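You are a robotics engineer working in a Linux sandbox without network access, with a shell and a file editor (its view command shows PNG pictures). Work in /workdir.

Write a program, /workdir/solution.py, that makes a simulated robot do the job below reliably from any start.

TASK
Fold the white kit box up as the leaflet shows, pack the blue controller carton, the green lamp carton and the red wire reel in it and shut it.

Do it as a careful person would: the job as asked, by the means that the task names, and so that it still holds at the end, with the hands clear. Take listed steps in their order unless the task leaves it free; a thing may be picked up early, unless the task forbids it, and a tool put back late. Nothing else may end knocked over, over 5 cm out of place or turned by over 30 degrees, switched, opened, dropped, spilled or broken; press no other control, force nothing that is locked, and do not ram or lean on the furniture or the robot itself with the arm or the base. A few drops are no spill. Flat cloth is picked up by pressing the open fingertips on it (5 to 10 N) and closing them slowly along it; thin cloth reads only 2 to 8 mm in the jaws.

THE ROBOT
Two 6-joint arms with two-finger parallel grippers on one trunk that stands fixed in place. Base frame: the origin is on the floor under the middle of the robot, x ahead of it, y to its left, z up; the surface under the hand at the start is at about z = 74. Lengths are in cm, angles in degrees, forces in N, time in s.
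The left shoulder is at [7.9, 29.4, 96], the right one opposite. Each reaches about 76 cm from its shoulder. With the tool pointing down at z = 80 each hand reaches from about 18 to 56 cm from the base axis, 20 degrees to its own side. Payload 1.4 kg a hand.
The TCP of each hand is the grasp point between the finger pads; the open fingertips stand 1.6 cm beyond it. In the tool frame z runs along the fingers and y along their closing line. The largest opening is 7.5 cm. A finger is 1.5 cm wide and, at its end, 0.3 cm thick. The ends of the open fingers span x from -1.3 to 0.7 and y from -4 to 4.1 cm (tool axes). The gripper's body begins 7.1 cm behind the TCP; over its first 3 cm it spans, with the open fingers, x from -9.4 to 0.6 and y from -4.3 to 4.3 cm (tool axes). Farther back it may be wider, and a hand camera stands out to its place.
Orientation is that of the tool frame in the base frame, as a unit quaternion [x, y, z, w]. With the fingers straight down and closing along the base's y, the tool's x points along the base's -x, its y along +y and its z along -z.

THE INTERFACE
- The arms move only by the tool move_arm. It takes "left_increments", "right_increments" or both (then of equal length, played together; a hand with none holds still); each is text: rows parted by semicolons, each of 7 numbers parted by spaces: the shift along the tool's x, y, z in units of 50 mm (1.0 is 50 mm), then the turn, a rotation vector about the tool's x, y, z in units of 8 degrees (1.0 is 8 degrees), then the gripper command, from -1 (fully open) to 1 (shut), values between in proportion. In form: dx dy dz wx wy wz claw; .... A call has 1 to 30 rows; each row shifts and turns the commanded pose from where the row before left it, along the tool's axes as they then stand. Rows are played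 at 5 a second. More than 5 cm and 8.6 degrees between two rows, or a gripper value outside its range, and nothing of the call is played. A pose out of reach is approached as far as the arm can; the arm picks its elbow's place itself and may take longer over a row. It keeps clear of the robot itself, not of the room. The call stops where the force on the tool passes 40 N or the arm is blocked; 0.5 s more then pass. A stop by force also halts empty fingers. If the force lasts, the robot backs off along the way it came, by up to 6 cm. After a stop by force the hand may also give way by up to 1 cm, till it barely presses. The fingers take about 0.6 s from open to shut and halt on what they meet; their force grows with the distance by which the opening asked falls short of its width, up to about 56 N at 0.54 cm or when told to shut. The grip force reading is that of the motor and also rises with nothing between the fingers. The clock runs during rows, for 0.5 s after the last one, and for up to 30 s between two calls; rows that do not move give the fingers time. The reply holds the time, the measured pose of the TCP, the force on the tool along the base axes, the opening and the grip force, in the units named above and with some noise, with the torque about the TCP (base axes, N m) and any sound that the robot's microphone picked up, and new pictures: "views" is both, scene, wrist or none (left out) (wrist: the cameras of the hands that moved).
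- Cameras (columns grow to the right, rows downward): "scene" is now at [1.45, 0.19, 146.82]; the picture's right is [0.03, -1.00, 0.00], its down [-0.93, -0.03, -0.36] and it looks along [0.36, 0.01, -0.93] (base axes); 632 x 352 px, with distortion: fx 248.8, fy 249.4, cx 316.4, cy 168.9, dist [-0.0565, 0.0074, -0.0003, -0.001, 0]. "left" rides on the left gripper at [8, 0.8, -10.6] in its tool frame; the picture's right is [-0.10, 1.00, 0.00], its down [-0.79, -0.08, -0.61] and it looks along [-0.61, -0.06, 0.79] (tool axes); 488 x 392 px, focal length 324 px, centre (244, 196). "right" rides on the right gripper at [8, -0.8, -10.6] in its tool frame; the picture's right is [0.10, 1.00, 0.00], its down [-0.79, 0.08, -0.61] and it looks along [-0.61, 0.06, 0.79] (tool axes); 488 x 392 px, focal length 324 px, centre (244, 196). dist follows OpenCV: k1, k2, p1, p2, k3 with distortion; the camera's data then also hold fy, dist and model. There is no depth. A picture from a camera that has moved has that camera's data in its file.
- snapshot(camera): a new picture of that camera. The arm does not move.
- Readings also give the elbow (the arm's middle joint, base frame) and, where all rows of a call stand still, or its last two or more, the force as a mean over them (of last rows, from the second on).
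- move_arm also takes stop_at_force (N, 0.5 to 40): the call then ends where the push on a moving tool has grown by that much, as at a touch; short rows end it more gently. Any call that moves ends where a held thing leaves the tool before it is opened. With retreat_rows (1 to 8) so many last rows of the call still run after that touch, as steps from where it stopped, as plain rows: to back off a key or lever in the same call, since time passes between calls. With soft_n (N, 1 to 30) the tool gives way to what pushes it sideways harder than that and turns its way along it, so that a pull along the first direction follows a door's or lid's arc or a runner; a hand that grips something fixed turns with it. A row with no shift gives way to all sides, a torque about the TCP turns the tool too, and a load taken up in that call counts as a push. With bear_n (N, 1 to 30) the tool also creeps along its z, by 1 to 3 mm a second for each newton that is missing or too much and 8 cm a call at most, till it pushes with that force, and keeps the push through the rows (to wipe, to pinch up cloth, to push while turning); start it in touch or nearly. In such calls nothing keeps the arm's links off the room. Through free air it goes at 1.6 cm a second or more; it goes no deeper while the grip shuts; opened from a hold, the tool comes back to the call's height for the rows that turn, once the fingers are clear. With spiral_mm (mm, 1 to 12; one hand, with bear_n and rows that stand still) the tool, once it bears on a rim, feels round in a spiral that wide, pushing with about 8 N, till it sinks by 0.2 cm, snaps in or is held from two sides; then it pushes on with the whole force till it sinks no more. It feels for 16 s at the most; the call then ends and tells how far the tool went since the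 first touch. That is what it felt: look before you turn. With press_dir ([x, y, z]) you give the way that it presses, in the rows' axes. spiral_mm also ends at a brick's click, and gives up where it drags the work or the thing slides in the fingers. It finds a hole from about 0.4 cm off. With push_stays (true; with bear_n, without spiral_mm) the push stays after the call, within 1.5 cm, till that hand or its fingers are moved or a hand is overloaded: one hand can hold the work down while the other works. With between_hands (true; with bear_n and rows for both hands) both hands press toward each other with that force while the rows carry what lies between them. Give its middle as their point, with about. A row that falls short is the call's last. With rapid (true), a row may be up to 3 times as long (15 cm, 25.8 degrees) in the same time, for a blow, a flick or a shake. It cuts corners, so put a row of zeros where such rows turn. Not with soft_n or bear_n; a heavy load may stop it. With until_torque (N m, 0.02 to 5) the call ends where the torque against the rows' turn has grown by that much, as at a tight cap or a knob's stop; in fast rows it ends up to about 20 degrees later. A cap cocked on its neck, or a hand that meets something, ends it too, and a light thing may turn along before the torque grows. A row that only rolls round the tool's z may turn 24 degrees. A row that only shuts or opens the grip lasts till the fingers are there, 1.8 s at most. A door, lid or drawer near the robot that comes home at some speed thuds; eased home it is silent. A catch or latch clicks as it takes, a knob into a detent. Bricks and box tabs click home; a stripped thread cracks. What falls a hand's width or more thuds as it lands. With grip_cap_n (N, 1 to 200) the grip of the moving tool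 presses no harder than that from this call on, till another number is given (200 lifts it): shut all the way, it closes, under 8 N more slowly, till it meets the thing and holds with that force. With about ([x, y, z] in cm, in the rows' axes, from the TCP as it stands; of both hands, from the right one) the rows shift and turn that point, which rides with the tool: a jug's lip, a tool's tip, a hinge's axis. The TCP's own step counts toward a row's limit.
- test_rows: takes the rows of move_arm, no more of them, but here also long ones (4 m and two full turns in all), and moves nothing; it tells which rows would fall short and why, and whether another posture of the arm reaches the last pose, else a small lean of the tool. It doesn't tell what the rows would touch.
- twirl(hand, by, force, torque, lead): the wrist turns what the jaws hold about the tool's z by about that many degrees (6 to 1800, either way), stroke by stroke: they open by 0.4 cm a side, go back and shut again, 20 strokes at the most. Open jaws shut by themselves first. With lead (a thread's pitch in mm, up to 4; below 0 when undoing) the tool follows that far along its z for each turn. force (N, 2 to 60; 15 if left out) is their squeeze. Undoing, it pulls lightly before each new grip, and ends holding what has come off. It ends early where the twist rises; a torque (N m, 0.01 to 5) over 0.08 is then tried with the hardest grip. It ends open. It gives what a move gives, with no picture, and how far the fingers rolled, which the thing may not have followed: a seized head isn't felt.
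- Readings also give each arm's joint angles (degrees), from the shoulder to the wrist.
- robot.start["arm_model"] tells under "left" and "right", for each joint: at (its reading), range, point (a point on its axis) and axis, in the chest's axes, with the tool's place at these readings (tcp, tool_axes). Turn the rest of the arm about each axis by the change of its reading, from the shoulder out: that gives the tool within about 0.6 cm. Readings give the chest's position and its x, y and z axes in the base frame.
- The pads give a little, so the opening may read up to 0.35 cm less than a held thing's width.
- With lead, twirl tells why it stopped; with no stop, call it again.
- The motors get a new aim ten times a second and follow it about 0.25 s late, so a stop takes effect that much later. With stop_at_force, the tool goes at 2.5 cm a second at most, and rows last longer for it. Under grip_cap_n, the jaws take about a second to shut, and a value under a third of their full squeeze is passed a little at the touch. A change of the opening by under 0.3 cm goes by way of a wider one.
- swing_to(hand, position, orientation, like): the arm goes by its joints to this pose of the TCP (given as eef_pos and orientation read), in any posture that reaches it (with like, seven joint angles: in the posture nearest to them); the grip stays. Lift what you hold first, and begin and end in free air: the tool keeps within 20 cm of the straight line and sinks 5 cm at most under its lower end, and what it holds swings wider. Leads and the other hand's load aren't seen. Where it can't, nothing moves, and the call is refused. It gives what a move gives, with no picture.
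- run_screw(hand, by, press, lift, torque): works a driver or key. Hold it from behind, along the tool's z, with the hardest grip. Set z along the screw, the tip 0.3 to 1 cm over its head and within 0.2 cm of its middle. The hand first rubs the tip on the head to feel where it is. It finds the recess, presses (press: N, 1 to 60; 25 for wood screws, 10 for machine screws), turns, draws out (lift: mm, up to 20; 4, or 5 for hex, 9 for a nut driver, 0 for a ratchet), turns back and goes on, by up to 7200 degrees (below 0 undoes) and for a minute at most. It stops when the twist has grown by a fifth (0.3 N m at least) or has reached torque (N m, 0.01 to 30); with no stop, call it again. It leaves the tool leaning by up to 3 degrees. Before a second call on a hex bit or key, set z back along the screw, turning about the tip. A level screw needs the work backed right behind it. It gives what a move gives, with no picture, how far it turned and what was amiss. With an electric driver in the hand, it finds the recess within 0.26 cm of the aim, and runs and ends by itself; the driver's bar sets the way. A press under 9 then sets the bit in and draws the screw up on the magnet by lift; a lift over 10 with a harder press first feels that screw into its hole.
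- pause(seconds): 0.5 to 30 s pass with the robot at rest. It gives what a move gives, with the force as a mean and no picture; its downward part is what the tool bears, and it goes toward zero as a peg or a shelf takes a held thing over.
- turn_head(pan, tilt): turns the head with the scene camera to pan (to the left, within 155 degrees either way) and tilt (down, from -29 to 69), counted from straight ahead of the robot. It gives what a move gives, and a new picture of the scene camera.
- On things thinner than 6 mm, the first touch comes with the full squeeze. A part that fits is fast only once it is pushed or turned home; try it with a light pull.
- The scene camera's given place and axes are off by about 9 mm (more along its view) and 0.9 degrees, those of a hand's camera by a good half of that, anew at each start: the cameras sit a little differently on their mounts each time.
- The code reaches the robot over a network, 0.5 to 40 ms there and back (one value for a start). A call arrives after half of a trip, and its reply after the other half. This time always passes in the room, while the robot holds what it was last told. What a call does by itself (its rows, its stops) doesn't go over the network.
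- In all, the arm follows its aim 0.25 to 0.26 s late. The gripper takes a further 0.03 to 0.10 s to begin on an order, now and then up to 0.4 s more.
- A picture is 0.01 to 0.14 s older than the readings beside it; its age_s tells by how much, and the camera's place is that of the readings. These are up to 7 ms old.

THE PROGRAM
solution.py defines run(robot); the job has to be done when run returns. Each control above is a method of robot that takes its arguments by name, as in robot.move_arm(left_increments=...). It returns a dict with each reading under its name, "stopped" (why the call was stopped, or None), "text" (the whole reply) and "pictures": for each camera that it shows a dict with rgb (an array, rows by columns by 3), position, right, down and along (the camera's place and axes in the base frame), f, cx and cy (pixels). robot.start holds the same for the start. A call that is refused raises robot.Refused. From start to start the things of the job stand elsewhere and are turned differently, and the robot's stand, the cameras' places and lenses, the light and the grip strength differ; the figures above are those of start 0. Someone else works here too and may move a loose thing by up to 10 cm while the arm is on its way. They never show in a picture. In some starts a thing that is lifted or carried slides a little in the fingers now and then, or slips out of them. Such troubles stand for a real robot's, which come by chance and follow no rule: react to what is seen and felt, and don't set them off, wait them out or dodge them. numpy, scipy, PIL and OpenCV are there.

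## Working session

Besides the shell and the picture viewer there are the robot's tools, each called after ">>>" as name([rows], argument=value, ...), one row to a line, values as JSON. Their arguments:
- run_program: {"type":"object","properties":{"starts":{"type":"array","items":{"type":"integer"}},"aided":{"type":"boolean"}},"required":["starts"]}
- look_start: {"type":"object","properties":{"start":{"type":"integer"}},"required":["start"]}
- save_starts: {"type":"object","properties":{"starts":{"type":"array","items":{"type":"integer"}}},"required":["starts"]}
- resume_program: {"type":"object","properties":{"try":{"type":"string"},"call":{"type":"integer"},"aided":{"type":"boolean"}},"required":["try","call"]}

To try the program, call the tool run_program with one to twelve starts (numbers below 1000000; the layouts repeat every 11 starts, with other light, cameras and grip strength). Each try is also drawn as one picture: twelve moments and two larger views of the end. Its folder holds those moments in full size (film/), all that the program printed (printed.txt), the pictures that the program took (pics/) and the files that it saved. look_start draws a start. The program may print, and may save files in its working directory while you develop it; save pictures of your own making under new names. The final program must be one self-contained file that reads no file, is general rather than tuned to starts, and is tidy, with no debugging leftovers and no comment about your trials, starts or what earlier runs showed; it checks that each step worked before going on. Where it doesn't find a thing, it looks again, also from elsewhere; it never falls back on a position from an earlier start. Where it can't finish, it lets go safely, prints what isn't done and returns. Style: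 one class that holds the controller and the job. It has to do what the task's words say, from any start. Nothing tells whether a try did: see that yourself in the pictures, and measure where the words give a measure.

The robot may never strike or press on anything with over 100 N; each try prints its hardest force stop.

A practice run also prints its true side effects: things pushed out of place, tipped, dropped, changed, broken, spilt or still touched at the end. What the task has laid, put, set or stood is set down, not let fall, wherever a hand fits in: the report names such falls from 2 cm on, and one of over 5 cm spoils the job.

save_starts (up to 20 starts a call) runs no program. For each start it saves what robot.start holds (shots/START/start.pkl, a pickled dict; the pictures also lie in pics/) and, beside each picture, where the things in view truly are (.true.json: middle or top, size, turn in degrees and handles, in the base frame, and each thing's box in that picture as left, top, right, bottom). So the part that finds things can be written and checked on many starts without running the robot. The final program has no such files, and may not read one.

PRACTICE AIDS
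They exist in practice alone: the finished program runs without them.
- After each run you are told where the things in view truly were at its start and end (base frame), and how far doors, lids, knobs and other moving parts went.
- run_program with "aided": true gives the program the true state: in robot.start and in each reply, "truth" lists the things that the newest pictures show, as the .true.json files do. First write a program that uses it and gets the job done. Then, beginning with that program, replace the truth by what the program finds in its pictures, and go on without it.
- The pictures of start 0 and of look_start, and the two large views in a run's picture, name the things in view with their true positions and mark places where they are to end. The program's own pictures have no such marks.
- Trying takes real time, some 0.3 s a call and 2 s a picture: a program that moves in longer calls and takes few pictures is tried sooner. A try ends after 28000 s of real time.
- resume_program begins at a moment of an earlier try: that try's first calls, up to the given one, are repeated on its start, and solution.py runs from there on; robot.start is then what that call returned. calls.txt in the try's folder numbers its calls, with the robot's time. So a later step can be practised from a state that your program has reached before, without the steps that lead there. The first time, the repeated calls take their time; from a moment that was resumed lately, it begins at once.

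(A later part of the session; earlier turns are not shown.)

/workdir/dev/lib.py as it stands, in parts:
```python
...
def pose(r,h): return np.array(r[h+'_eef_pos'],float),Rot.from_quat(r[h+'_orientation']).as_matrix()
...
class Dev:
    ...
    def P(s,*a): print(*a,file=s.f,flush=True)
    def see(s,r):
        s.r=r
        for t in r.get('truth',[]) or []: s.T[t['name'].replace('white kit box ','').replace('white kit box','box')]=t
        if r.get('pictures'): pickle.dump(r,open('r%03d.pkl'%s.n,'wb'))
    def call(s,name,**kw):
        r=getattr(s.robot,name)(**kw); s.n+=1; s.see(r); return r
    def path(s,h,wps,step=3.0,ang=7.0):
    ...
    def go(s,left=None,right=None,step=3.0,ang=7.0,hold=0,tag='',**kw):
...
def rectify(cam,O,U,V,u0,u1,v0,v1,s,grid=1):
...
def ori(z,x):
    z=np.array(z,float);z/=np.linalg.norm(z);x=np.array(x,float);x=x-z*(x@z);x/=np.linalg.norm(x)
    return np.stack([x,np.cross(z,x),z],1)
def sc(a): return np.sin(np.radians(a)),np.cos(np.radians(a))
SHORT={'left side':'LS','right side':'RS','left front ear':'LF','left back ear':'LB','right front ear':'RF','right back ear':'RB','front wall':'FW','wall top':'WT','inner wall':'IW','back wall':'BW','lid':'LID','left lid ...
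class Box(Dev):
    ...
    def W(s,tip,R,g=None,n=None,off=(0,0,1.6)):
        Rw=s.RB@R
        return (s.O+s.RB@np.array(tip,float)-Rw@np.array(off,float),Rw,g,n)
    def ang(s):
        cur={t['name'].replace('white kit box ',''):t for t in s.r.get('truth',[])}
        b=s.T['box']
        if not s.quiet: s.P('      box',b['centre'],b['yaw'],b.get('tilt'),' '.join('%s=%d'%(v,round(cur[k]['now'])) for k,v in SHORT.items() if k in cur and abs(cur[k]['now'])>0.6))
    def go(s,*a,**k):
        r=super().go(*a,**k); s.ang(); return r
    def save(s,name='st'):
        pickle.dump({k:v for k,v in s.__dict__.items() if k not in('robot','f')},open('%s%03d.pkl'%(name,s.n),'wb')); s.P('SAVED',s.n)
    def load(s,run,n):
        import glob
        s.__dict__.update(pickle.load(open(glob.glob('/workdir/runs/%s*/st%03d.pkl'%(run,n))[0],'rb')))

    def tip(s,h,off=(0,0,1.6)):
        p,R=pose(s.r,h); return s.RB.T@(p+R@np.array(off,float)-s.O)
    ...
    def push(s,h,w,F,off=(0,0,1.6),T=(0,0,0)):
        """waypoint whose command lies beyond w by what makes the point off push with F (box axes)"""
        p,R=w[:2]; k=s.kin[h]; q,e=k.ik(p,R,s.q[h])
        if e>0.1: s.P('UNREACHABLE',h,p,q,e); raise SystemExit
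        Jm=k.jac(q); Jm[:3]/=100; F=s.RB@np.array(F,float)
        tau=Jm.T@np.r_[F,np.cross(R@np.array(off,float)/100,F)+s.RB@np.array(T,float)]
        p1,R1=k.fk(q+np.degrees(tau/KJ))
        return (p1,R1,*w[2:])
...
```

View /workdir/tmp/a.png

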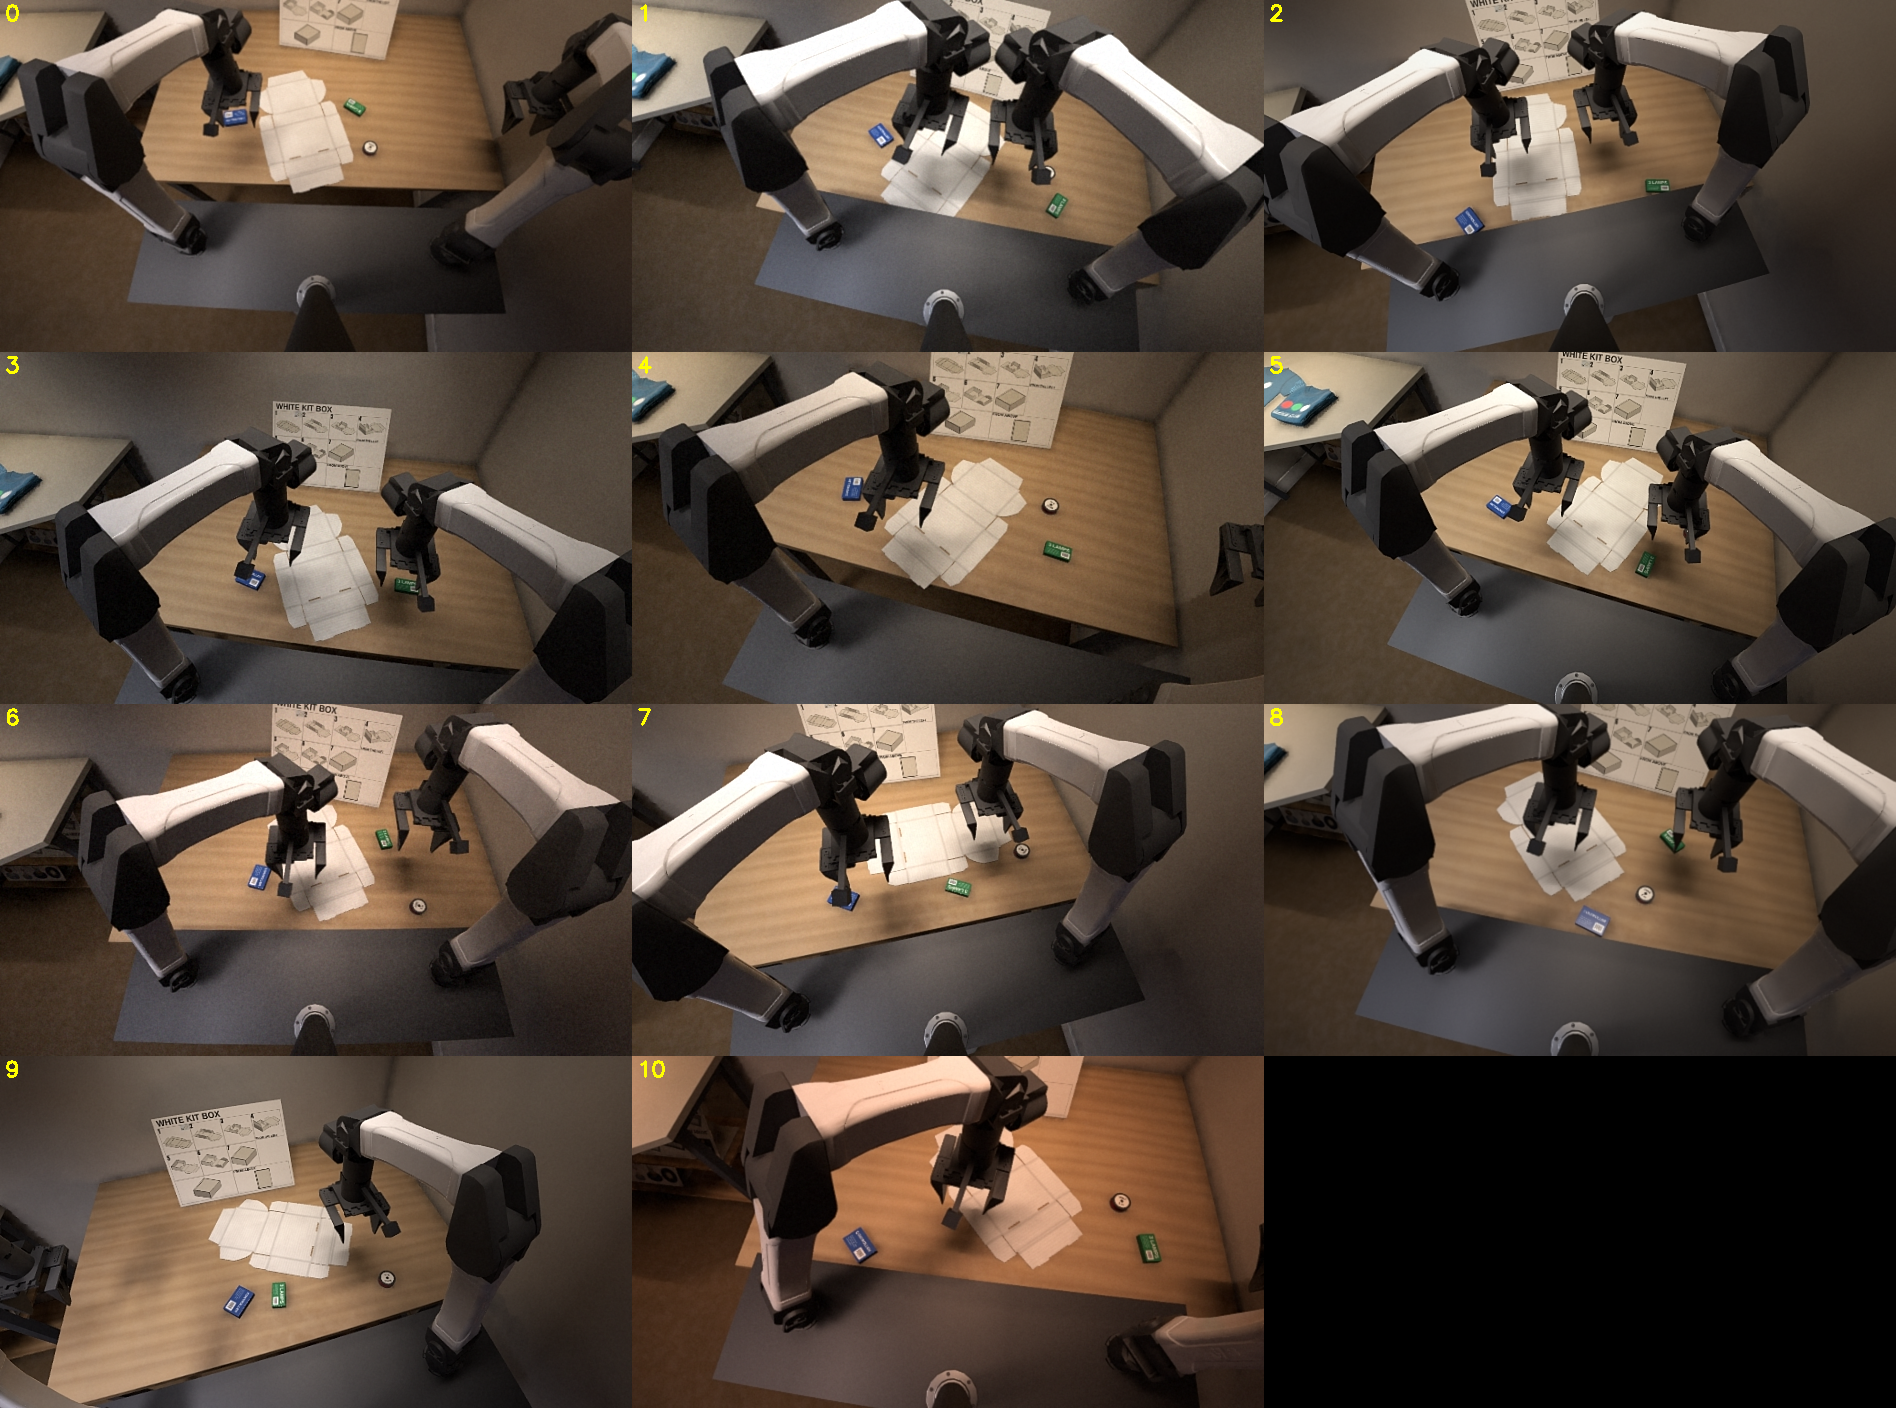

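```bash
cd /workdir; python3 - <<'E'
import sys; sys.path.insert(0,'dev')
from lib import *
ims=[]
for i in range(11):
    s=pickle.load(open(f'shots/{i}/start.pkl','rb'))
    c=s['pictures']['scene']
    S=3.2
    im=rectify(c,np.array([0,0,74.]),np.array([0,-1.,0]),np.array([1.,0,0]),-75,75,0,95,S,grid=0)
    for x in range(10,100,10):
        cv2.line(im,(0,int((95-x)*S)),(im.shape[1],int((95-x)*S)),(0,255,0) if x!=30 else (0,0,255),1)
    for y in range(-60,70,20):
        cv2.line(im,(int((75-y)*S),0),(int((75-y)*S),im.shape[0]),(0,255,0) if y else (0,0,255),1)
    cv2.putText(im,str(i),(5,20),0,0.7,(0,255,255),2); ims.append(im)
ims.append(ims[0]*0)
cv2.imwrite('tmp/a.png',np.vstack([np.hstack(ims[i:i+4]) for i in range(0,12,4)]))
E
```

```text
(no output)
```

View /workdir/tmp/a.png

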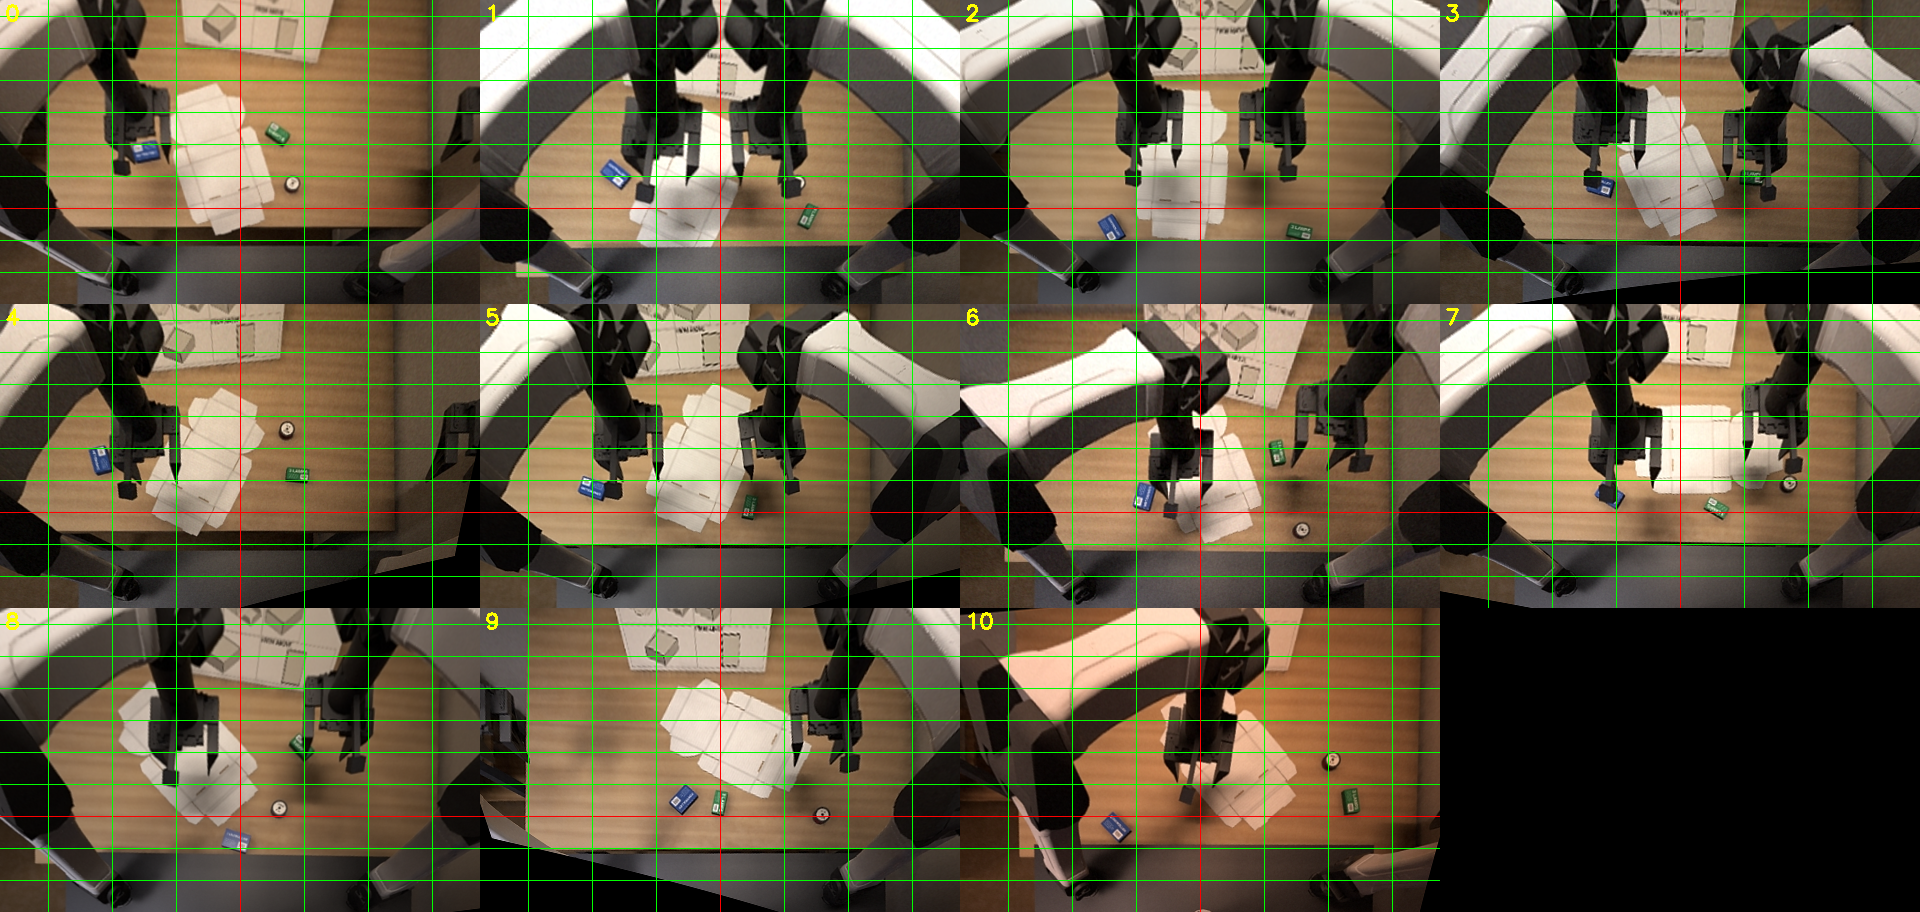

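```bash
cd /workdir
cat > solution.py <<'E'
import sys; sys.path.insert(0,'/workdir/dev')
from lib import *
def run(robot):
    d=Box(robot); d.load('011',10); W=d.W
    def lean(a): return ori([sc(a)[0],0,-sc(a)[1]],[0,-1,0])
    G=lambda w:1-2*w/7.5
    h='left'
    r=d.go(left=[(*d.cmd[h],1)],hold=3,grip_cap_n=18)
    d.quiet=True
    def rep(a):
        r=d.r; R=d.RB.T@pose(r,h)[1]; w=r['left_width']
        d.P(d.n,a,'roll %.1f'%np.degrees(np.arcsin(R[0,2])),d.tip(h,(0,-w/2,1.6)),(d.RB.T@r['left_ft_force']).round(0),w,r['left_grasp_force'],'LS',d.T['left side']['now'],d.T['box']['centre'],d.T['box']['tilt']); return w
    w=rep(0); x=d.tip(h,(0,-w/2,1.6))[0]
    def at(a,w,g,F=20,z=0.25):
        off=(0,-w/2,1.6); return d.push(h,W((x,0,z),lean(-a),g,off=off),(0,0,-F),off)
    for a in (4,8,12,16,20,24,28,32,35):
        d.go(left=[at(a,w,1)],ang=1.5); w=rep(a)
    d.save(); x=d.tip(h,(0,-w/2,1.6))[0]
    d.go(left=[at(35,6.6,G(6.6),8)],hold=3); rep('open')
    d.go(left=[at(a,6.6,G(6.6),8) for a in (30,20,10,3)],hold=3); rep('back')
    d.save()
E
```

```text
(no output)
```

>>> resume_program(try="011_start0", call=10, aided=true)

```text
start 0: the program ran to its end; ended at 33 s after 12 calls; force stops 0; side effects: kit box is still touched; kit box left side is still touched; picture: runs/014_start0/film.png
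truly, at the start (base frame, cm): white kit box middle [41.4, 5.3, 74.1], turned -72.0 degrees; blue controller carton middle [48.2, 29.4, 74.9], turned 101.0 degrees; white kit box inside top [41.6, 5.4, 74.3], turned -72.0 degrees; green lamp carton middle [53.8, -11.6, 74.9], turned 55.0 degrees; red wire reel middle [38.1, -16.1, 74.9], turned -119.0 degrees; white kit box left side middle [38.0, 16.0, 74.1], turned to -0.0 degrees (shut 90.0, open 0.0); white kit box left front ear middle [29.2, 13.2, 74.1], turned to -0.0 degrees (shut 90.0, open 0.0); white kit box left back ear middle [46.8, 18.8, 74.1], turned to 0.0 degrees (shut 90.0, open 0.0); white kit box front wall middle [32.6, 2.5, 74.1], turned to -0.0 degrees (shut 90.0, open 0.0); white kit box wall top middle [29.9, 1.7, 74.1], turned to -0.0 degrees (shut 90.0, open 0.0); white kit box back wall middle [50.2, 8.1, 74.1], turned to -0.0 degrees (shut 90.0, open 0.0); white kit box inner wall middle [27.1, 0.8, 74.1], turned to -0.0 degrees (shut 90.0, open 0.0); white kit box left lid wing middle [55.7, 20.4, 74.1], turned to 0.0 degrees (shut 90.0, open 0.0); white kit box lid middle [58.5, 10.7, 74.1], turned to -0.0 degrees (shut 90.0, open 0.0); white kit box right side middle [44.8, -5.4, 74.1], turned to -0.0 degrees (shut 90.0, open 0.0); white kit box right front ear middle [36.0, -8.2, 74.1], turned to -0.0 degrees (shut 90.0, open 0.0)
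truly, at the end (base frame, cm): white kit box middle [41.2, 5.6, 74.2], turned -73.0 degrees; blue controller carton middle [48.2, 29.4, 74.9], turned 101.0 degrees; white kit box inside top [41.4, 5.7, 74.3], turned -73.0 degrees; green lamp carton middle [53.8, -11.6, 74.9], turned 55.0 degrees; red wire reel middle [38.1, -16.1, 74.9], turned -119.0 degrees; white kit box left side middle [37.9, 16.3, 74.7], turned to 11.6 degrees (shut 90.0, open 0.0); white kit box left front ear middle [29.1, 13.5, 74.7], turned to 0.0 degrees (shut 90.0, open 0.0); white kit box left back ear middle [46.7, 19.0, 74.7], turned to 0.1 degrees (shut 90.0, open 0.0); white kit box front wall middle [32.4, 2.9, 74.2], turned to 0.0 degrees (shut 90.0, open 0.0); white kit box back wall middle [50.0, 8.4, 74.2], turned to 0.1 degrees (shut 90.0, open 0.0); white kit box wall top middle [29.7, 2.0, 74.2], turned to -0.0 degrees (shut 90.0, open 0.0); white kit box left lid wing middle [55.6, 20.7, 74.2], turned to 0.1 degrees (shut 90.0, open 0.0); white kit box inner wall middle [27.0, 1.2, 74.2], turned to -0.0 degrees (shut 90.0, open 0.0); white kit box lid middle [58.3, 11.0, 74.2], turned to -0.1 degrees (shut 90.0, open 0.0); white kit box right side middle [44.6, -5.1, 74.2], turned to -0.0 degrees (shut 90.0, open 0.0); white kit box right front ear middle [35.8, -7.8, 74.2], turned to -0.0 degrees (shut 90.0, open 0.0)
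truly, parts that move: white kit box left side turns from 90 (shut) to 0 (open) degrees: -0 at the start, -0 to 40.9 on the way, 11.6 at the end; white kit box left front ear turns from 90 (shut) to 0 (open) degrees: -0 at the start, -0 to -0 on the way, 0 at the end; white kit box left back ear turns from 90 (shut) to 0 (open) degrees: 0 at the start, 0 to 0.1 on the way, 0.1 at the end; white kit box front wall turns from 90 (shut) to 0 (open) degrees: -0 at the start, -0 to -0 on the way, 0 at the end; white kit box wall top turns from 90 (shut) to 0 (open) degrees: -0 at the start, -0 to -0 on the way, -0 at the end; white kit box back wall turns from 90 (shut) to 0 (open) degrees: -0 at the start, -0 to 0.2 on the way, 0.1 at the end; white kit box inner wall turns from 90 (shut) to 0 (open) degrees: -0 at the start, -0 to -0 on the way, -0 at the end; white kit box left lid wing turns from 90 (shut) to 0 (open) degrees: 0 at the start, 0 to 0.1 on the way, 0.1 at the end
```

```bash
cd /workdir; cat $(ls -d runs/* | tail -1)/log.txt
```

```text
11  l err [ 0.97 -0.43  1.33] rot [-2.1 -3.   0.3] F [-3.3  1.5 27.6] w 6.22
      box [41.2, 5.6, 74.1] -73.0 0 
11 0 roll 2.8 [-8.15 -0.57 -0.08] [-3.  1. 28.] 6.22 15.9 LS 0.2 [41.2, 5.6, 74.1] 0
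12 4 roll -3.2 [-8.08 -0.52  0.02] [-3.  0. 27.] 6.22 13.8 LS 7.8 [41.2, 5.6, 74.1] 0
13 8 roll -7.3 [-8.14 -0.5   0.04] [-1.  0. 27.] 6.14 15.1 LS 13.1 [41.2, 5.6, 74.1] 0
14 12 roll -11.3 [-8.11 -0.5   0.01] [ 0.  0. 28.] 6.1 16.5 LS 18.1 [41.2, 5.6, 74.1] 0
15 16 roll -15.7 [-8.37 -0.55  0.07] [-1.  3. 27.] 5.81 9.2 LS 22.7 [41.2, 5.6, 74.1] 0
16 20 roll -20.7 [-8.92 -0.48  0.18] [ 0.  2. 26.] 5.07 7.2 LS 25.9 [41.2, 5.6, 74.1] 0
17 24 roll -25.8 [-9.12 -0.53  0.18] [-1.  0. 24.] 4.77 16.0 LS 29.9 [41.2, 5.6, 74.1] 0
18 28 roll -30.3 [-9.05 -0.55  0.18] [-0.  0. 26.] 4.77 15.2 LS 34.4 [41.2, 5.6, 74.1] 0
19 32 roll -33.9 [-9.05 -0.58  0.2 ] [-2.  0. 24.] 4.77 14.9 LS 38.0 [41.2, 5.6, 74.1] 0
20 35 roll -36.7 [-9.05 -0.58  0.23] [-2. -1. 24.] 4.74 14.8 LS 40.9 [41.2, 5.6, 74.1] 0
SAVED 20
21 open roll -36.1 [-9.4  -0.39  0.39] [ 0. -2. 12.] 6.51 0.1 LS 14.8 [41.2, 5.6, 74.1] 0
22 back roll -3.6 [-9.38 -0.41  0.31] [ 0.  2. 14.] 6.51 0.0 LS 11.6 [41.2, 5.6, 74.2] 0
SAVED 22
```

```bash
cd /workdir; cat > solution.py <<'E'
import sys; sys.path.insert(0,'/workdir/dev')
from lib import *
def run(robot):
    d=Box(robot); d.load('014',20); W=d.W
    def lean(a): return ori([sc(a)[0],0,-sc(a)[1]],[0,-1,0])
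    G=lambda w:1-2*w/7.5
    h='left'
    d.quiet=True
    def rep(a):
        r=d.r; R=d.RB.T@pose(r,h)[1]; w=r['left_width']
        d.P(d.n,a,'roll %.1f'%np.degrees(np.arcsin(R[0,2])),d.tip(h,(0,-w/2,1.6)),(d.RB.T@r['left_ft_force']).round(0),w,r['left_grasp_force'],'LS',d.T['left side']['now'],d.T['box']['centre'],d.T['box']['tilt']); return w
    def at(x,a,w,g,F=20,z=0.25):
        off=(0,-w/2,1.6); return d.push(h,W((x,0,z),lean(-a),g,off=off),(0,0,-F),off)
    def release(a):
        d.go(left=[at(-8.4,a,4.8,1,3)])
        d.go(left=[at(-8.2,a,6.6,G(6.6),0,0.8)],hold=3); rep('open')
        d.go(left=[at(-8.2,b,6.6,G(6.6),0,0.8) for b in np.linspace(a,0,5)],hold=2); rep('back')
    release(35)
    d.call('pause',seconds=10); rep('wait')
    for k in range(3):
        d.go(left=[at(-8.4,0,6.6,G(6.6),15)],hold=1); rep('down')
        w=4.8 if k==0 else 3.5
        d.go(left=[at(-8.7,0,w,1,15)],hold=5,grip_cap_n=12); w=rep('pinch')
        d.go(left=[at(-8.7,0,w,1,15)],hold=5,grip_cap_n=20); w=rep('pinch')
        if w<2.5:
            d.go(left=[at(-8.8,0,0.3,1,15)],hold=5,grip_cap_n=30); w=rep('pinch')
            break
        for a in (12,24,35):
            d.go(left=[at(-8.7,a,w,1,15)],ang=2); w=rep(a)
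        release(35)
    d.save()
    for top in (0,10,20,30):
        d.go(left=[at(-8.8,a,0.3,1,8) for a in (top/2,top)],ang=3,hold=2); rep(top)
        d.go(left=[at(-8.8,0,0.3,1,8)],ang=3)
        d.go(left=[W((-8.8,0,1),lean(0),G(6))],hold=4); rep('free')
        d.go(left=[W((-8.8,0,1),lean(0),1)],hold=5)
    d.go(left=[W((-8.8,0,1),lean(0),G(4))],hold=4); rep('free')
    d.call('pause',seconds=20); rep('wait')
    d.go(left=[W((-8.8,0,9),lean(0),G(4))],hold=1,views='both')
    d.save()
E
```

```text
(no output)
```

>>> resume_program(try="014_start0", call=20, aided=true)

```text
start 0: the program ran to its end; ended at 158 s after 50 calls; force stops 0; side effects: none; picture: runs/015_start0/film.png
truly, at the start (base frame, cm): white kit box middle [41.4, 5.3, 74.1], turned -72.0 degrees; blue controller carton middle [48.2, 29.4, 74.9], turned 101.0 degrees; white kit box inside top [41.6, 5.4, 74.3], turned -72.0 degrees; green lamp carton middle [53.8, -11.6, 74.9], turned 55.0 degrees; red wire reel middle [38.1, -16.1, 74.9], turned -119.0 degrees; white kit box left side middle [38.0, 16.0, 74.1], turned to -0.0 degrees (shut 90.0, open 0.0); white kit box left front ear middle [29.2, 13.2, 74.1], turned to -0.0 degrees (shut 90.0, open 0.0); white kit box left back ear middle [46.8, 18.8, 74.1], turned to 0.0 degrees (shut 90.0, open 0.0); white kit box front wall middle [32.6, 2.5, 74.1], turned to -0.0 degrees (shut 90.0, open 0.0); white kit box wall top middle [29.9, 1.7, 74.1], turned to -0.0 degrees (shut 90.0, open 0.0); white kit box back wall middle [50.2, 8.1, 74.1], turned to -0.0 degrees (shut 90.0, open 0.0); white kit box inner wall middle [27.1, 0.8, 74.1], turned to -0.0 degrees (shut 90.0, open 0.0); white kit box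 left lid wing middle [55.7, 20.4, 74.1], turned to 0.0 degrees (shut 90.0, open 0.0); white kit box lid middle [58.5, 10.7, 74.1], turned to -0.0 degrees (shut 90.0, open 0.0); white kit box right side middle [44.8, -5.4, 74.1], turned to -0.0 degrees (shut 90.0, open 0.0); white kit box right front ear middle [36.0, -8.2, 74.1], turned to -0.0 degrees (shut 90.0, open 0.0)
truly, at the end (base frame, cm): white kit box middle [44.9, -1.2, 74.9], turned -63.0 degrees; blue controller carton middle [48.2, 29.4, 74.9], turned 101.0 degrees; white kit box inside top [45.0, -1.1, 75.1], turned -63.0 degrees; green lamp carton middle [54.0, -12.5, 74.9], turned 48.0 degrees; red wire reel middle [38.2, -16.7, 74.9], turned -120.0 degrees; white kit box left side middle [39.9, 8.8, 74.7], turned to 16.0 degrees (shut 90.0, open 0.0); white kit box left back ear middle [48.1, 12.9, 74.7], turned to 1.1 degrees (shut 90.0, open 0.0); white kit box left front ear middle [31.6, 4.6, 74.7], turned to 0.3 degrees (shut 90.0, open 0.0); white kit box back wall middle [53.1, 3.0, 75.0], turned to 0.9 degrees (shut 90.0, open 0.0); white kit box left lid wing middle [56.6, 16.0, 74.3], turned to 1.6 degrees (shut 90.0, open 0.0); white kit box front wall middle [36.6, -5.3, 74.9], turned to 0.4 degrees (shut 90.0, open 0.0); white kit box wall top middle [34.0, -6.6, 75.0], turned to -0.0 degrees (shut 90.0, open 0.0); white kit box inner wall middle [31.5, -7.9, 75.0], turned to -0.0 degrees (shut 90.0, open 0.0); white kit box lid middle [60.9, 6.9, 75.2], turned to 0.4 degrees (shut 90.0, open 0.0); white kit box right side middle [49.9, -11.2, 75.9], turned to 0.4 degrees (shut 90.0, open 0.0); white kit box right back ear middle [58.1, -7.0, 76.0], turned to 0.1 degrees (shut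 90.0, open 0.0)
truly, parts that move: white kit box left side turns from 90 (shut) to 0 (open) degrees: -0 at the start, -0 to 62.8 on the way, 16 at the end; white kit box left front ear turns from 90 (shut) to 0 (open) degrees: -0 at the start, -0 to 0.3 on the way, 0.3 at the end; white kit box left back ear turns from 90 (shut) to 0 (open) degrees: 0 at the start, 0 to 1.3 on the way, 1.1 at the end; white kit box front wall turns from 90 (shut) to 0 (open) degrees: -0 at the start, -0 to 1.1 on the way, 0.4 at the end; white kit box wall top turns from 90 (shut) to 0 (open) degrees: -0 at the start, -0 to -0 on the way, -0 at the end; white kit box back wall turns from 90 (shut) to 0 (open) degrees: -0 at the start, -0 to 1.5 on the way, 0.9 at the end; white kit box inner wall turns from 90 (shut) to 0 (open) degrees: -0 at the start, -0 to -0 on the way, -0 at the end; white kit box left lid wing turns from 90 (shut) to 0 (open) degrees: 0 at the start, 0 to 1.7 on the way, 1.6 at the end
```

```bash
cd /workdir; cat $(ls -d runs/* | tail -1)/log.txt
```

```text
21  l err [-0.94 -0.42  0.71] rot [-2.   2.6 -1.1] F [-0.4 -1.   0.3] w 3.48
   ! stopped in row 2 (left hand): the held thing left the tool; the commanded pose is now the measured one
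22 open roll -35.9 [-8.52 -0.15  0.8 ] [ 3.  4. -1.] 6.59 0.0 LS 15.5 [41.3, 5.4, 74.2] 0
23 back roll -0.7 [-8.37 -0.19  0.72] [ 1.  3. -1.] 6.59 0.1 LS 15.5 [41.3, 5.4, 74.2] 0
24 wait roll -0.6 [-8.34 -0.18  0.76] [ 1.  3. -2.] 6.59 0.1 LS 15.5 [41.3, 5.4, 74.2] 0
25 down roll -0.3 [-8.61 -0.29  0.18] [-1. -0. 22.] 6.59 0.0 LS 15.5 [41.3, 5.4, 74.1] 0
26 pinch roll 0.3 [-8.63 -0.29  0.15] [-1.  1. 22.] 5.22 11.4 LS 15.4 [41.3, 5.4, 74.1] 0
27 pinch roll 0.3 [-8.79 -0.33  0.12] [ 1.  2. 21.] 5.14 15.4 LS 15.4 [41.3, 5.4, 74.1] 0
28 12 roll -11.6 [-9.   -0.39  0.21] [-1.  0. 21.] 4.74 15.6 LS 27.6 [41.3, 5.4, 74.1] 0
29 24 roll -24.1 [-8.99 -0.43  0.25] [ 0.  1. 20.] 4.66 16.4 LS 40.2 [41.3, 5.4, 74.1] 0
30 35 roll -35.2 [-8.93 -0.46  0.29] [ 1.  0. 20.] 4.66 15.7 LS 51.5 [41.3, 5.4, 74.1] 0
32 open roll -35.9 [-8.53 -0.17  0.85] [ 4.  3. -2.] 6.59 0.0 LS 22.5 [41.3, 5.4, 74.1] 0
33 back roll -0.7 [-8.41 -0.11  0.71] [ 3.  2. -2.] 6.59 0.0 LS 22.5 [41.3, 5.4, 74.1] 0
34 down roll -0.1 [-8.54 -0.34  0.14] [-1.  1. 23.] 6.55 0.1 LS 22.5 [41.3, 5.4, 74.1] 0
35 pinch roll -0.9 [-8.42 -0.32  0.14] [-4.  2. 25.] 5.14 11.4 LS 22.8 [41.3, 5.4, 74.1] 0
36 pinch roll 0.1 [-8.86 -0.41  0.11] [-2.  2. 23.] 4.85 16.4 LS 21.6 [41.3, 5.4, 74.1] 0
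37 12 roll -11.8 [-8.87 -0.34  0.2 ] [-1.  2. 22.] 4.62 16.2 LS 34.1 [41.3, 5.4, 74.1] 0
38 24 roll -23.9 [-8.93 -0.4   0.25] [ 0. -1. 20.] 4.51 15.9 LS 46.4 [41.3, 5.4, 74.1] 0
39 35 roll -35.3 [-8.89 -0.42  0.32] [ 4.  3. 21.] 4.48 16.6 LS 58.0 [41.3, 5.4, 74.1] 0
41 open roll -36.2 [-8.55 -0.12  0.76] [ 3.  3. -1.] 6.59 0.0 LS 27.0 [41.6, 4.9, 74.1] 0
42 back roll -0.7 [-8.35 -0.08  0.71] [ 1.  2. -1.] 6.59 0.0 LS 22.9 [41.6, 4.9, 74.1] 0
43 down roll -0.4 [-8.57 -0.32  0.15] [-0.  1. 23.] 6.55 0.0 LS 18.8 [41.6, 4.9, 74.2] 0
44 pinch roll -0.6 [-8.5  -0.3   0.15] [-2.  3. 24.] 4.7 15.8 LS 18.2 [41.6, 4.9, 74.2] 0
45 pinch roll 0.2 [-8.6  -0.27  0.14] [ 0.  2. 22.] 4.7 17.0 LS 17.3 [41.6, 4.9, 74.2] 0
46 12 roll -10.8 [-8.5  -0.25  0.21] [-0.  1. 22.] 4.66 16.3 LS 28.4 [41.6, 4.9, 74.1] 0
47 24 roll -23.2 [-8.48 -0.26  0.21] [ 1. -0. 22.] 4.66 15.4 LS 40.9 [41.6, 4.9, 74.1] 0
48 35 roll -34.2 [-8.52 -0.24  0.28] [ 2.  2. 23.] 4.62 16.1 LS 52.0 [41.6, 4.9, 74.1] 0
50 open roll -35.7 [-8.45 -0.05  0.81] [ 4.  3. -2.] 6.55 0.1 LS 28.7 [41.6, 5.0, 74.1] 0
51 back roll -0.8 [-8.39 -0.06  0.69] [ 2.  3. -2.] 6.55 0.0 LS 21.4 [41.6, 5.0, 74.1] 0
SAVED 51
52 0 roll -2.9 [-7.87 -0.07  0.25] [-4.  5. 18.] 4.74 15.8 LS 22.4 [41.6, 4.6, 74.2] 0
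54 free roll -0.8 [-6.1  -0.05  0.8 ] [-1. -0. -1.] 6.03 0.0 LS 22.4 [41.7, 4.1, 74.2] 0
56 10 roll -10.6 [-8.23 -0.55  1.05] [-3.  4. 30.] 2.52 17.8 LS 38.6 [42.2, 3.0, 74.1] 0
58 free roll -0.9 [-6.09 -0.31  0.79] [ 0.  1. -2.] 6.03 0.1 LS 16.1 [42.9, 1.8, 74.9] 5
60 20 roll -18.7 [-8.44  0.01  0.27] [ 0. -1. 11.] 0.0 13.6 LS 6.5 [42.4, 2.0, 75.1] 7
62 free roll -0.6 [-6.03 -0.12  0.96] [ 1.  3. -1.] 6.03 0.0 LS 15.3 [43.5, 0.9, 74.9] 5
64 30 roll -29.0 [-8.55  0.17  0.3 ] [ 1. -1. 13.] 0.0 5.5 LS 5.8 [43.3, 0.8, 75.0] 6
66 free roll -0.8 [-6.14 -0.18  0.96] [ 0.  1. -0.] 6.03 0.0 LS 11.2 [44.6, -0.3, 74.9] 5
68 free roll -0.2 [-6.85 -0.04  1.1 ] [-0. -0. -0.] 4.0 0.1 LS 16.0 [44.9, -1.2, 74.9] 5
69 wait roll -0.2 [-6.82 -0.01  1.14] [ 0. -1.  0.] 4.0 0.1 LS 16.0 [44.9, -1.2, 74.9] 5
SAVED 70
```

```bash
cd /workdir
python3 - <<'E'
s=open('/workdir/dev/lib.py').read()
s=s.replace("""        r=super().go(*a,**k); s.ang(); return r
    def save(s,name='st'):
        pickle.dump({k:v for k,v in s.__dict__.items() if k not in('robot','f')},open('%s%03d.pkl'%(name,s.n),'wb')); s.P('SAVED',s.n)""",
"""        r=super().go(*a,**k); s.ang(); s.save(); return r
    def save(s,name='st'):
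        st={k:v for k,v in s.__dict__.items() if k not in('robot','f')}; st['r']={k:v for k,v in s.r.items() if k!='pictures'}; st['hist']=[]
        pickle.dump(st,open('%s%03d.pkl'%(name,s.n),'wb'))
    def A(s,*names):
        cur={SHORT.get(t['name'].replace('white kit box ','')):t for t in s.r.get('truth',[])}
        b=s.T['box']; dp=s.RB.T@(np.array(b['centre'])-s.O)
        return 'box %.1f %.1f %.1f y%d t%d '%(*dp,b['yaw'],b['tilt'])+' '.join('%s=%.0f'%(k,cur[k]['now']) for k in SHORT.values() if k in cur and abs(cur[k]['now'])>1.5)
    def rep(s,tag,h,off=(0,0,1.6)):
        s.P(s.n,tag,h[0],s.tip(h,off).round(1),(s.RB.T@s.r[h+'_ft_force']).round(0),'w%.1f'%s.r[h+'_width'],s.A())""")
s+='''
def G(w): return 1-2*w/7.5
def tool(top,cam):
    """orientation whose wrist leans by top=(deg toward +x, deg toward +y), camera side toward cam"""
    z=-np.array([np.tan(np.radians(top[0])),np.tan(np.radians(top[1])),1.]); return ori(z,[*cam,0] if len(cam)==2 else cam)
'''
open('/workdir/dev/lib.py','w').write(s)
E
cat > solution.py <<'E'
import sys; sys.path.insert(0,'/workdir/dev')
from lib import *
def run(robot):
    d=Box(robot); d.load('014',20); W=d.W; d.n=33; d.see(robot.start); d.quiet=True
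    d.cmd['left']=pose(robot.start,'left'); d.g['left']=G(6.6)
    L=lambda a:tool((-a,0),(0,-1))
    d.go(left=[W((-11.5,0,5),L(0)),W((-17,0,4),L(35),1)])
    H=tool((30,0),(1,0))
    d.go(right=[W((3,0,15),H,-1),W((3,0,1.5),H)])
    d.go(right=[d.push('right',W((3,0,0.5),H),(0,0,-18))],hold=2); d.rep('hold','right')
    d.go(left=[W((-15.5,0,0.5),L(35))]); d.rep('down','left')
    def arc(p,r=4.2): return (-8.65-r*sc(p)[1],0,0.15+r*sc(p)[0])
    d.go(left=[W(arc(6),L(35))],step=0.7); d.rep('in','left')
    at=6
    for top in (70,90,110,130,150):
        for p in list(range(at+1,top,20))[1:]+[top]:
            le=np.interp(p,[0,70,130],[35,30,0])
            F=np.interp(p,[0,20,90,150],[0,3,8,11])
            d.go(left=[d.push('left',W(arc(p),L(le)),(F*sc(p)[0],0,F*sc(p)[1]))],step=0.8,ang=4); d.rep(p,'left')
        back=int(0.667*(top-18))-15
        d.go(left=[W(arc(p),L(np.interp(p,[0,70,130],[35,30,0]))) for p in np.linspace(top,back,5)],step=1,ang=5,hold=2); d.rep('back','left'); at=back
    d.call('snapshot',camera='scene')
E
```

```text
(no output)
```

>>> resume_program(try="015_start0", call=33, aided=true)

```text
start 0: the program ran to its end; ended at 110 s after 33 calls; force stops 0; side effects: kit box is still touched; picture: runs/016_start0/film.png
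truly, at the start (base frame, cm): white kit box middle [41.4, 5.3, 74.1], turned -72.0 degrees; blue controller carton middle [48.2, 29.4, 74.9], turned 101.0 degrees; white kit box inside top [41.6, 5.4, 74.3], turned -72.0 degrees; green lamp carton middle [53.8, -11.6, 74.9], turned 55.0 degrees; red wire reel middle [38.1, -16.1, 74.9], turned -119.0 degrees; white kit box left side middle [38.0, 16.0, 74.1], turned to -0.0 degrees (shut 90.0, open 0.0); white kit box left front ear middle [29.2, 13.2, 74.1], turned to -0.0 degrees (shut 90.0, open 0.0); white kit box left back ear middle [46.8, 18.8, 74.1], turned to 0.0 degrees (shut 90.0, open 0.0); white kit box front wall middle [32.6, 2.5, 74.1], turned to -0.0 degrees (shut 90.0, open 0.0); white kit box wall top middle [29.9, 1.7, 74.1], turned to -0.0 degrees (shut 90.0, open 0.0); white kit box back wall middle [50.2, 8.1, 74.1], turned to -0.0 degrees (shut 90.0, open 0.0); white kit box inner wall middle [27.1, 0.8, 74.1], turned to -0.0 degrees (shut 90.0, open 0.0); white kit box left lid wing middle [55.7, 20.4, 74.1], turned to 0.0 degrees (shut 90.0, open 0.0); white kit box lid middle [58.5, 10.7, 74.1], turned to -0.0 degrees (shut 90.0, open 0.0); white kit box right side middle [44.8, -5.4, 74.1], turned to -0.0 degrees (shut 90.0, open 0.0); white kit box right front ear middle [36.0, -8.2, 74.1], turned to -0.0 degrees (shut 90.0, open 0.0)
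truly, at the end (base frame, cm): white kit box middle [41.4, 5.4, 74.1], turned -72.0 degrees; blue controller carton middle [48.2, 29.4, 74.9], turned 101.0 degrees; white kit box inside top [41.5, 5.5, 74.3], turned -72.0 degrees; green lamp carton middle [53.8, -11.6, 74.9], turned 55.0 degrees; red wire reel middle [38.1, -16.1, 74.9], turned -119.0 degrees; white kit box left side middle [38.1, 15.7, 75.6], turned to 35.5 degrees (shut 90.0, open 0.0); white kit box right side middle [44.8, -5.2, 74.2], turned to 0.2 degrees (shut 90.0, open 0.0); white kit box left back ear middle [46.8, 18.5, 75.6], turned to 0.1 degrees (shut 90.0, open 0.0); white kit box left front ear middle [29.3, 12.8, 75.6], turned to -0.0 degrees (shut 90.0, open 0.0); white kit box front wall middle [32.6, 2.6, 74.2], turned to 0.0 degrees (shut 90.0, open 0.0); white kit box back wall middle [50.1, 8.3, 74.1], turned to 0.2 degrees (shut 90.0, open 0.0); white kit box right front ear middle [36.0, -8.1, 74.2], turned to 0.1 degrees (shut 90.0, open 0.0); white kit box right back ear middle [53.6, -2.4, 74.2], turned to 0.2 degrees (shut 90.0, open 0.0); white kit box wall top middle [29.8, 1.7, 74.2], turned to -0.0 degrees (shut 90.0, open 0.0); white kit box inner wall middle [27.1, 0.8, 74.2], turned to -0.0 degrees (shut 90.0, open 0.0); white kit box left lid wing middle [55.6, 20.7, 74.2], turned to 0.1 degrees (shut 90.0, open 0.0)
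truly, parts that move: white kit box left side turns from 90 (shut) to 0 (open) degrees: -0 at the start, -0 to 86.6 on the way, 35.5 at the end; white kit box left front ear turns from 90 (shut) to 0 (open) degrees: -0 at the start, -0 to -0 on the way, -0 at the end; white kit box left back ear turns from 90 (shut) to 0 (open) degrees: 0 at the start, 0 to 0.1 on the way, 0.1 at the end; white kit box front wall turns from 90 (shut) to 0 (open) degrees: -0 at the start, -0 to -0 on the way, 0 at the end; white kit box wall top turns from 90 (shut) to 0 (open) degrees: -0 at the start, -0 to -0 on the way, -0 at the end; white kit box back wall turns from 90 (shut) to 0 (open) degrees: -0 at the start, -0 to 0.3 on the way, 0.2 at the end; white kit box inner wall turns from 90 (shut) to 0 (open) degrees: -0 at the start, -0 to -0 on the way, -0 at the end; white kit box left lid wing turns from 90 (shut) to 0 (open) degrees: 0 at the start, 0 to 0.1 on the way, 0.1 at the end
```

```bash
cd /workdir; cat $(ls -d runs/* | tail -1)/log.txt
```

```text
36 hold r [ 3.5 -1.1 -0. ] [ 2. -4. 29.] w7.4 box -0.1 -0.1 0.1 y-72 t0 LS=22
37 down l [-15.5  -0.2   0.8] [-1. -0.  1.] w0.0 box -0.1 -0.1 0.1 y-72 t0 LS=22
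38 in l [-13.   -0.2   0.7] [-5. -2.  3.] w0.0 box -0.1 -0.1 0.1 y-72 t0 LS=22
39 27 l [-12.2  -0.1   2.2] [-0. -1. -4.] w0.0 box -0.1 -0.1 0.1 y-72 t0 LS=41
40 47 l [-10.9  -0.    3.5] [-2. -1. -4.] w0.0 box -0.1 -0.1 0.1 y-72 t0 LS=62
41 67 l [-9.5  0.1  4.5] [-3. -0. -4.] w0.0 box -0.1 -0.1 0.1 y-72 t0 LS=83
42 70 l [-9.2  0.1  4.6] [-4. -0. -3.] w0.0 box -0.1 -0.1 0.1 y-72 t0 LS=87
43 back l [-12.6   0.2   1.6] [ 1. -0.  2.] w0.0 box -0.1 -0.1 0.1 y-72 t0 LS=42
44 40 l [-11.2   0.5   3.4] [ 0.  3. -3.] w0.0 box -0.1 -0.1 0.1 y-72 t0 LS=58
45 60 l [-9.8  0.5  4.5] [-2.  0. -4.] w0.0 box -0.1 -0.1 0.1 y-72 t0 LS=79
46 80 l [-7.4  0.8  5.6] [-1. -1. -1.] w0.0 box -0.1 -0.1 0.1 y-72 t0 LS=60
47 90 l [-5.9  1.2  5.8] [-1. -2.  1.] w0.0 box -0.1 -0.1 0.1 y-72 t0 LS=48
48 back l [-12.    0.1   2.6] [ 1. -1.  2.] w0.0 box -0.1 -0.1 0.1 y-72 t0 LS=31
49 54 l [-9.7  0.7  4.5] [ 1. -1. -1.] w0.0 box -0.1 -0.1 0.1 y-72 t0 LS=36
50 74 l [-7.8  0.8  5.4] [ 1.  0. -3.] w0.0 box -0.1 -0.1 0.1 y-72 t0 LS=36
51 94 l [-5.4  1.2  5.9] [-2. -2.  1.] w0.0 box -0.1 -0.1 0.1 y-72 t0 LS=36
52 110 l [-4.1  1.3  5.1] [-1. -2.  1.] w0.0 box -0.1 -0.1 0.1 y-72 t0 LS=36
53 back l [-11.5   0.1   3.3] [1. 0. 1.] w0.0 box -0.1 -0.1 0.1 y-72 t0 LS=36
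54 67 l [-8.8  0.7  5.1] [-0.  1. -1.] w0.0 box -0.1 -0.1 0.1 y-72 t0 LS=36
55 87 l [-6.2  1.   5.8] [-1. -3.  1.] w0.0 box -0.1 -0.1 0.1 y-72 t0 LS=36
56 107 l [-4.3  1.1  5.1] [-2. -3.  1.] w0.0 box -0.1 -0.1 0.1 y-72 t0 LS=36
57 127 l [-2.7  1.3  3.8] [-3. -2.  1.] w0.0 box -0.1 0.0 0.1 y-72 t0 LS=36
58 130 l [-2.7  1.3  3.5] [-3. -2.  1.] w0.0 box -0.1 0.0 0.1 y-72 t0 LS=36
59 back l [-10.8   0.1   3.8] [ 1.  2. -0.] w0.0 box -0.1 0.0 0.1 y-72 t0 LS=36
60 80 l [-7.1  0.9  5.6] [1. 0. 0.] w0.0 box -0.1 0.0 0.1 y-72 t0 LS=36
61 100 l [-4.8  1.2  5.6] [-1. -3.  1.] w0.0 box -0.1 0.0 0.1 y-72 t0 LS=36
62 120 l [-3.2  1.2  4.4] [-1. -3.  1.] w0.0 box -0.1 0.0 0.1 y-72 t0 LS=36
63 140 l [-2.9  1.1  3.4] [-8. -2. 14.] w0.0 box -0.1 0.0 0.1 y-72 t0 LS=36
64 150 l [-3.1  0.9  3.2] [-12.  -1.  27.] w0.0 box -0.1 0.0 0.1 y-72 t0 LS=36
65 back l [-9.9  0.1  4. ] [-0.  2. -2.] w0.0 box -0.1 0.0 0.1 y-72 t0 LS=36
```

```bash
cd /workdir; cat > solution.py <<'E'
import sys; sys.path.insert(0,'/workdir/dev')
from lib import *
def run(robot):
    d=Box(robot); d.load('016',43); W=d.W
    L=lambda a:tool((-a,0),(0,-1))
    def arc(p,r=3.4): return (-8.65-r*sc(p)[1],0,0.15+r*sc(p)[0])
    le=lambda p:np.interp(p,[0,70,130,180],[35,25,10,10])
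    d.go(left=[W((-14.5,0,1.2),L(30))],step=0.5,hold=3); d.rep('free','left')
    at=20
    for top in (90,110,130,150,170):
        for p in list(range(at,top,25))[1:]+[top]:
            r=d.go(left=[W(arc(q),L(le(q))) for q in (p-12,p)],step=0.8,ang=4); 
            if p>top-30: d.rep(p,'left')
        d.call('pause',seconds=2); d.rep('pause','left')
        d.go(left=[W(arc(p),L(le(p))) for p in np.linspace(top,20,8)]+[W((-14.5,0,1.4),L(30))],step=0.6,ang=5,hold=2); d.rep('free','left')
    d.call('pause',seconds=20); d.rep('pause','left')
E
```

```text
(no output)
```

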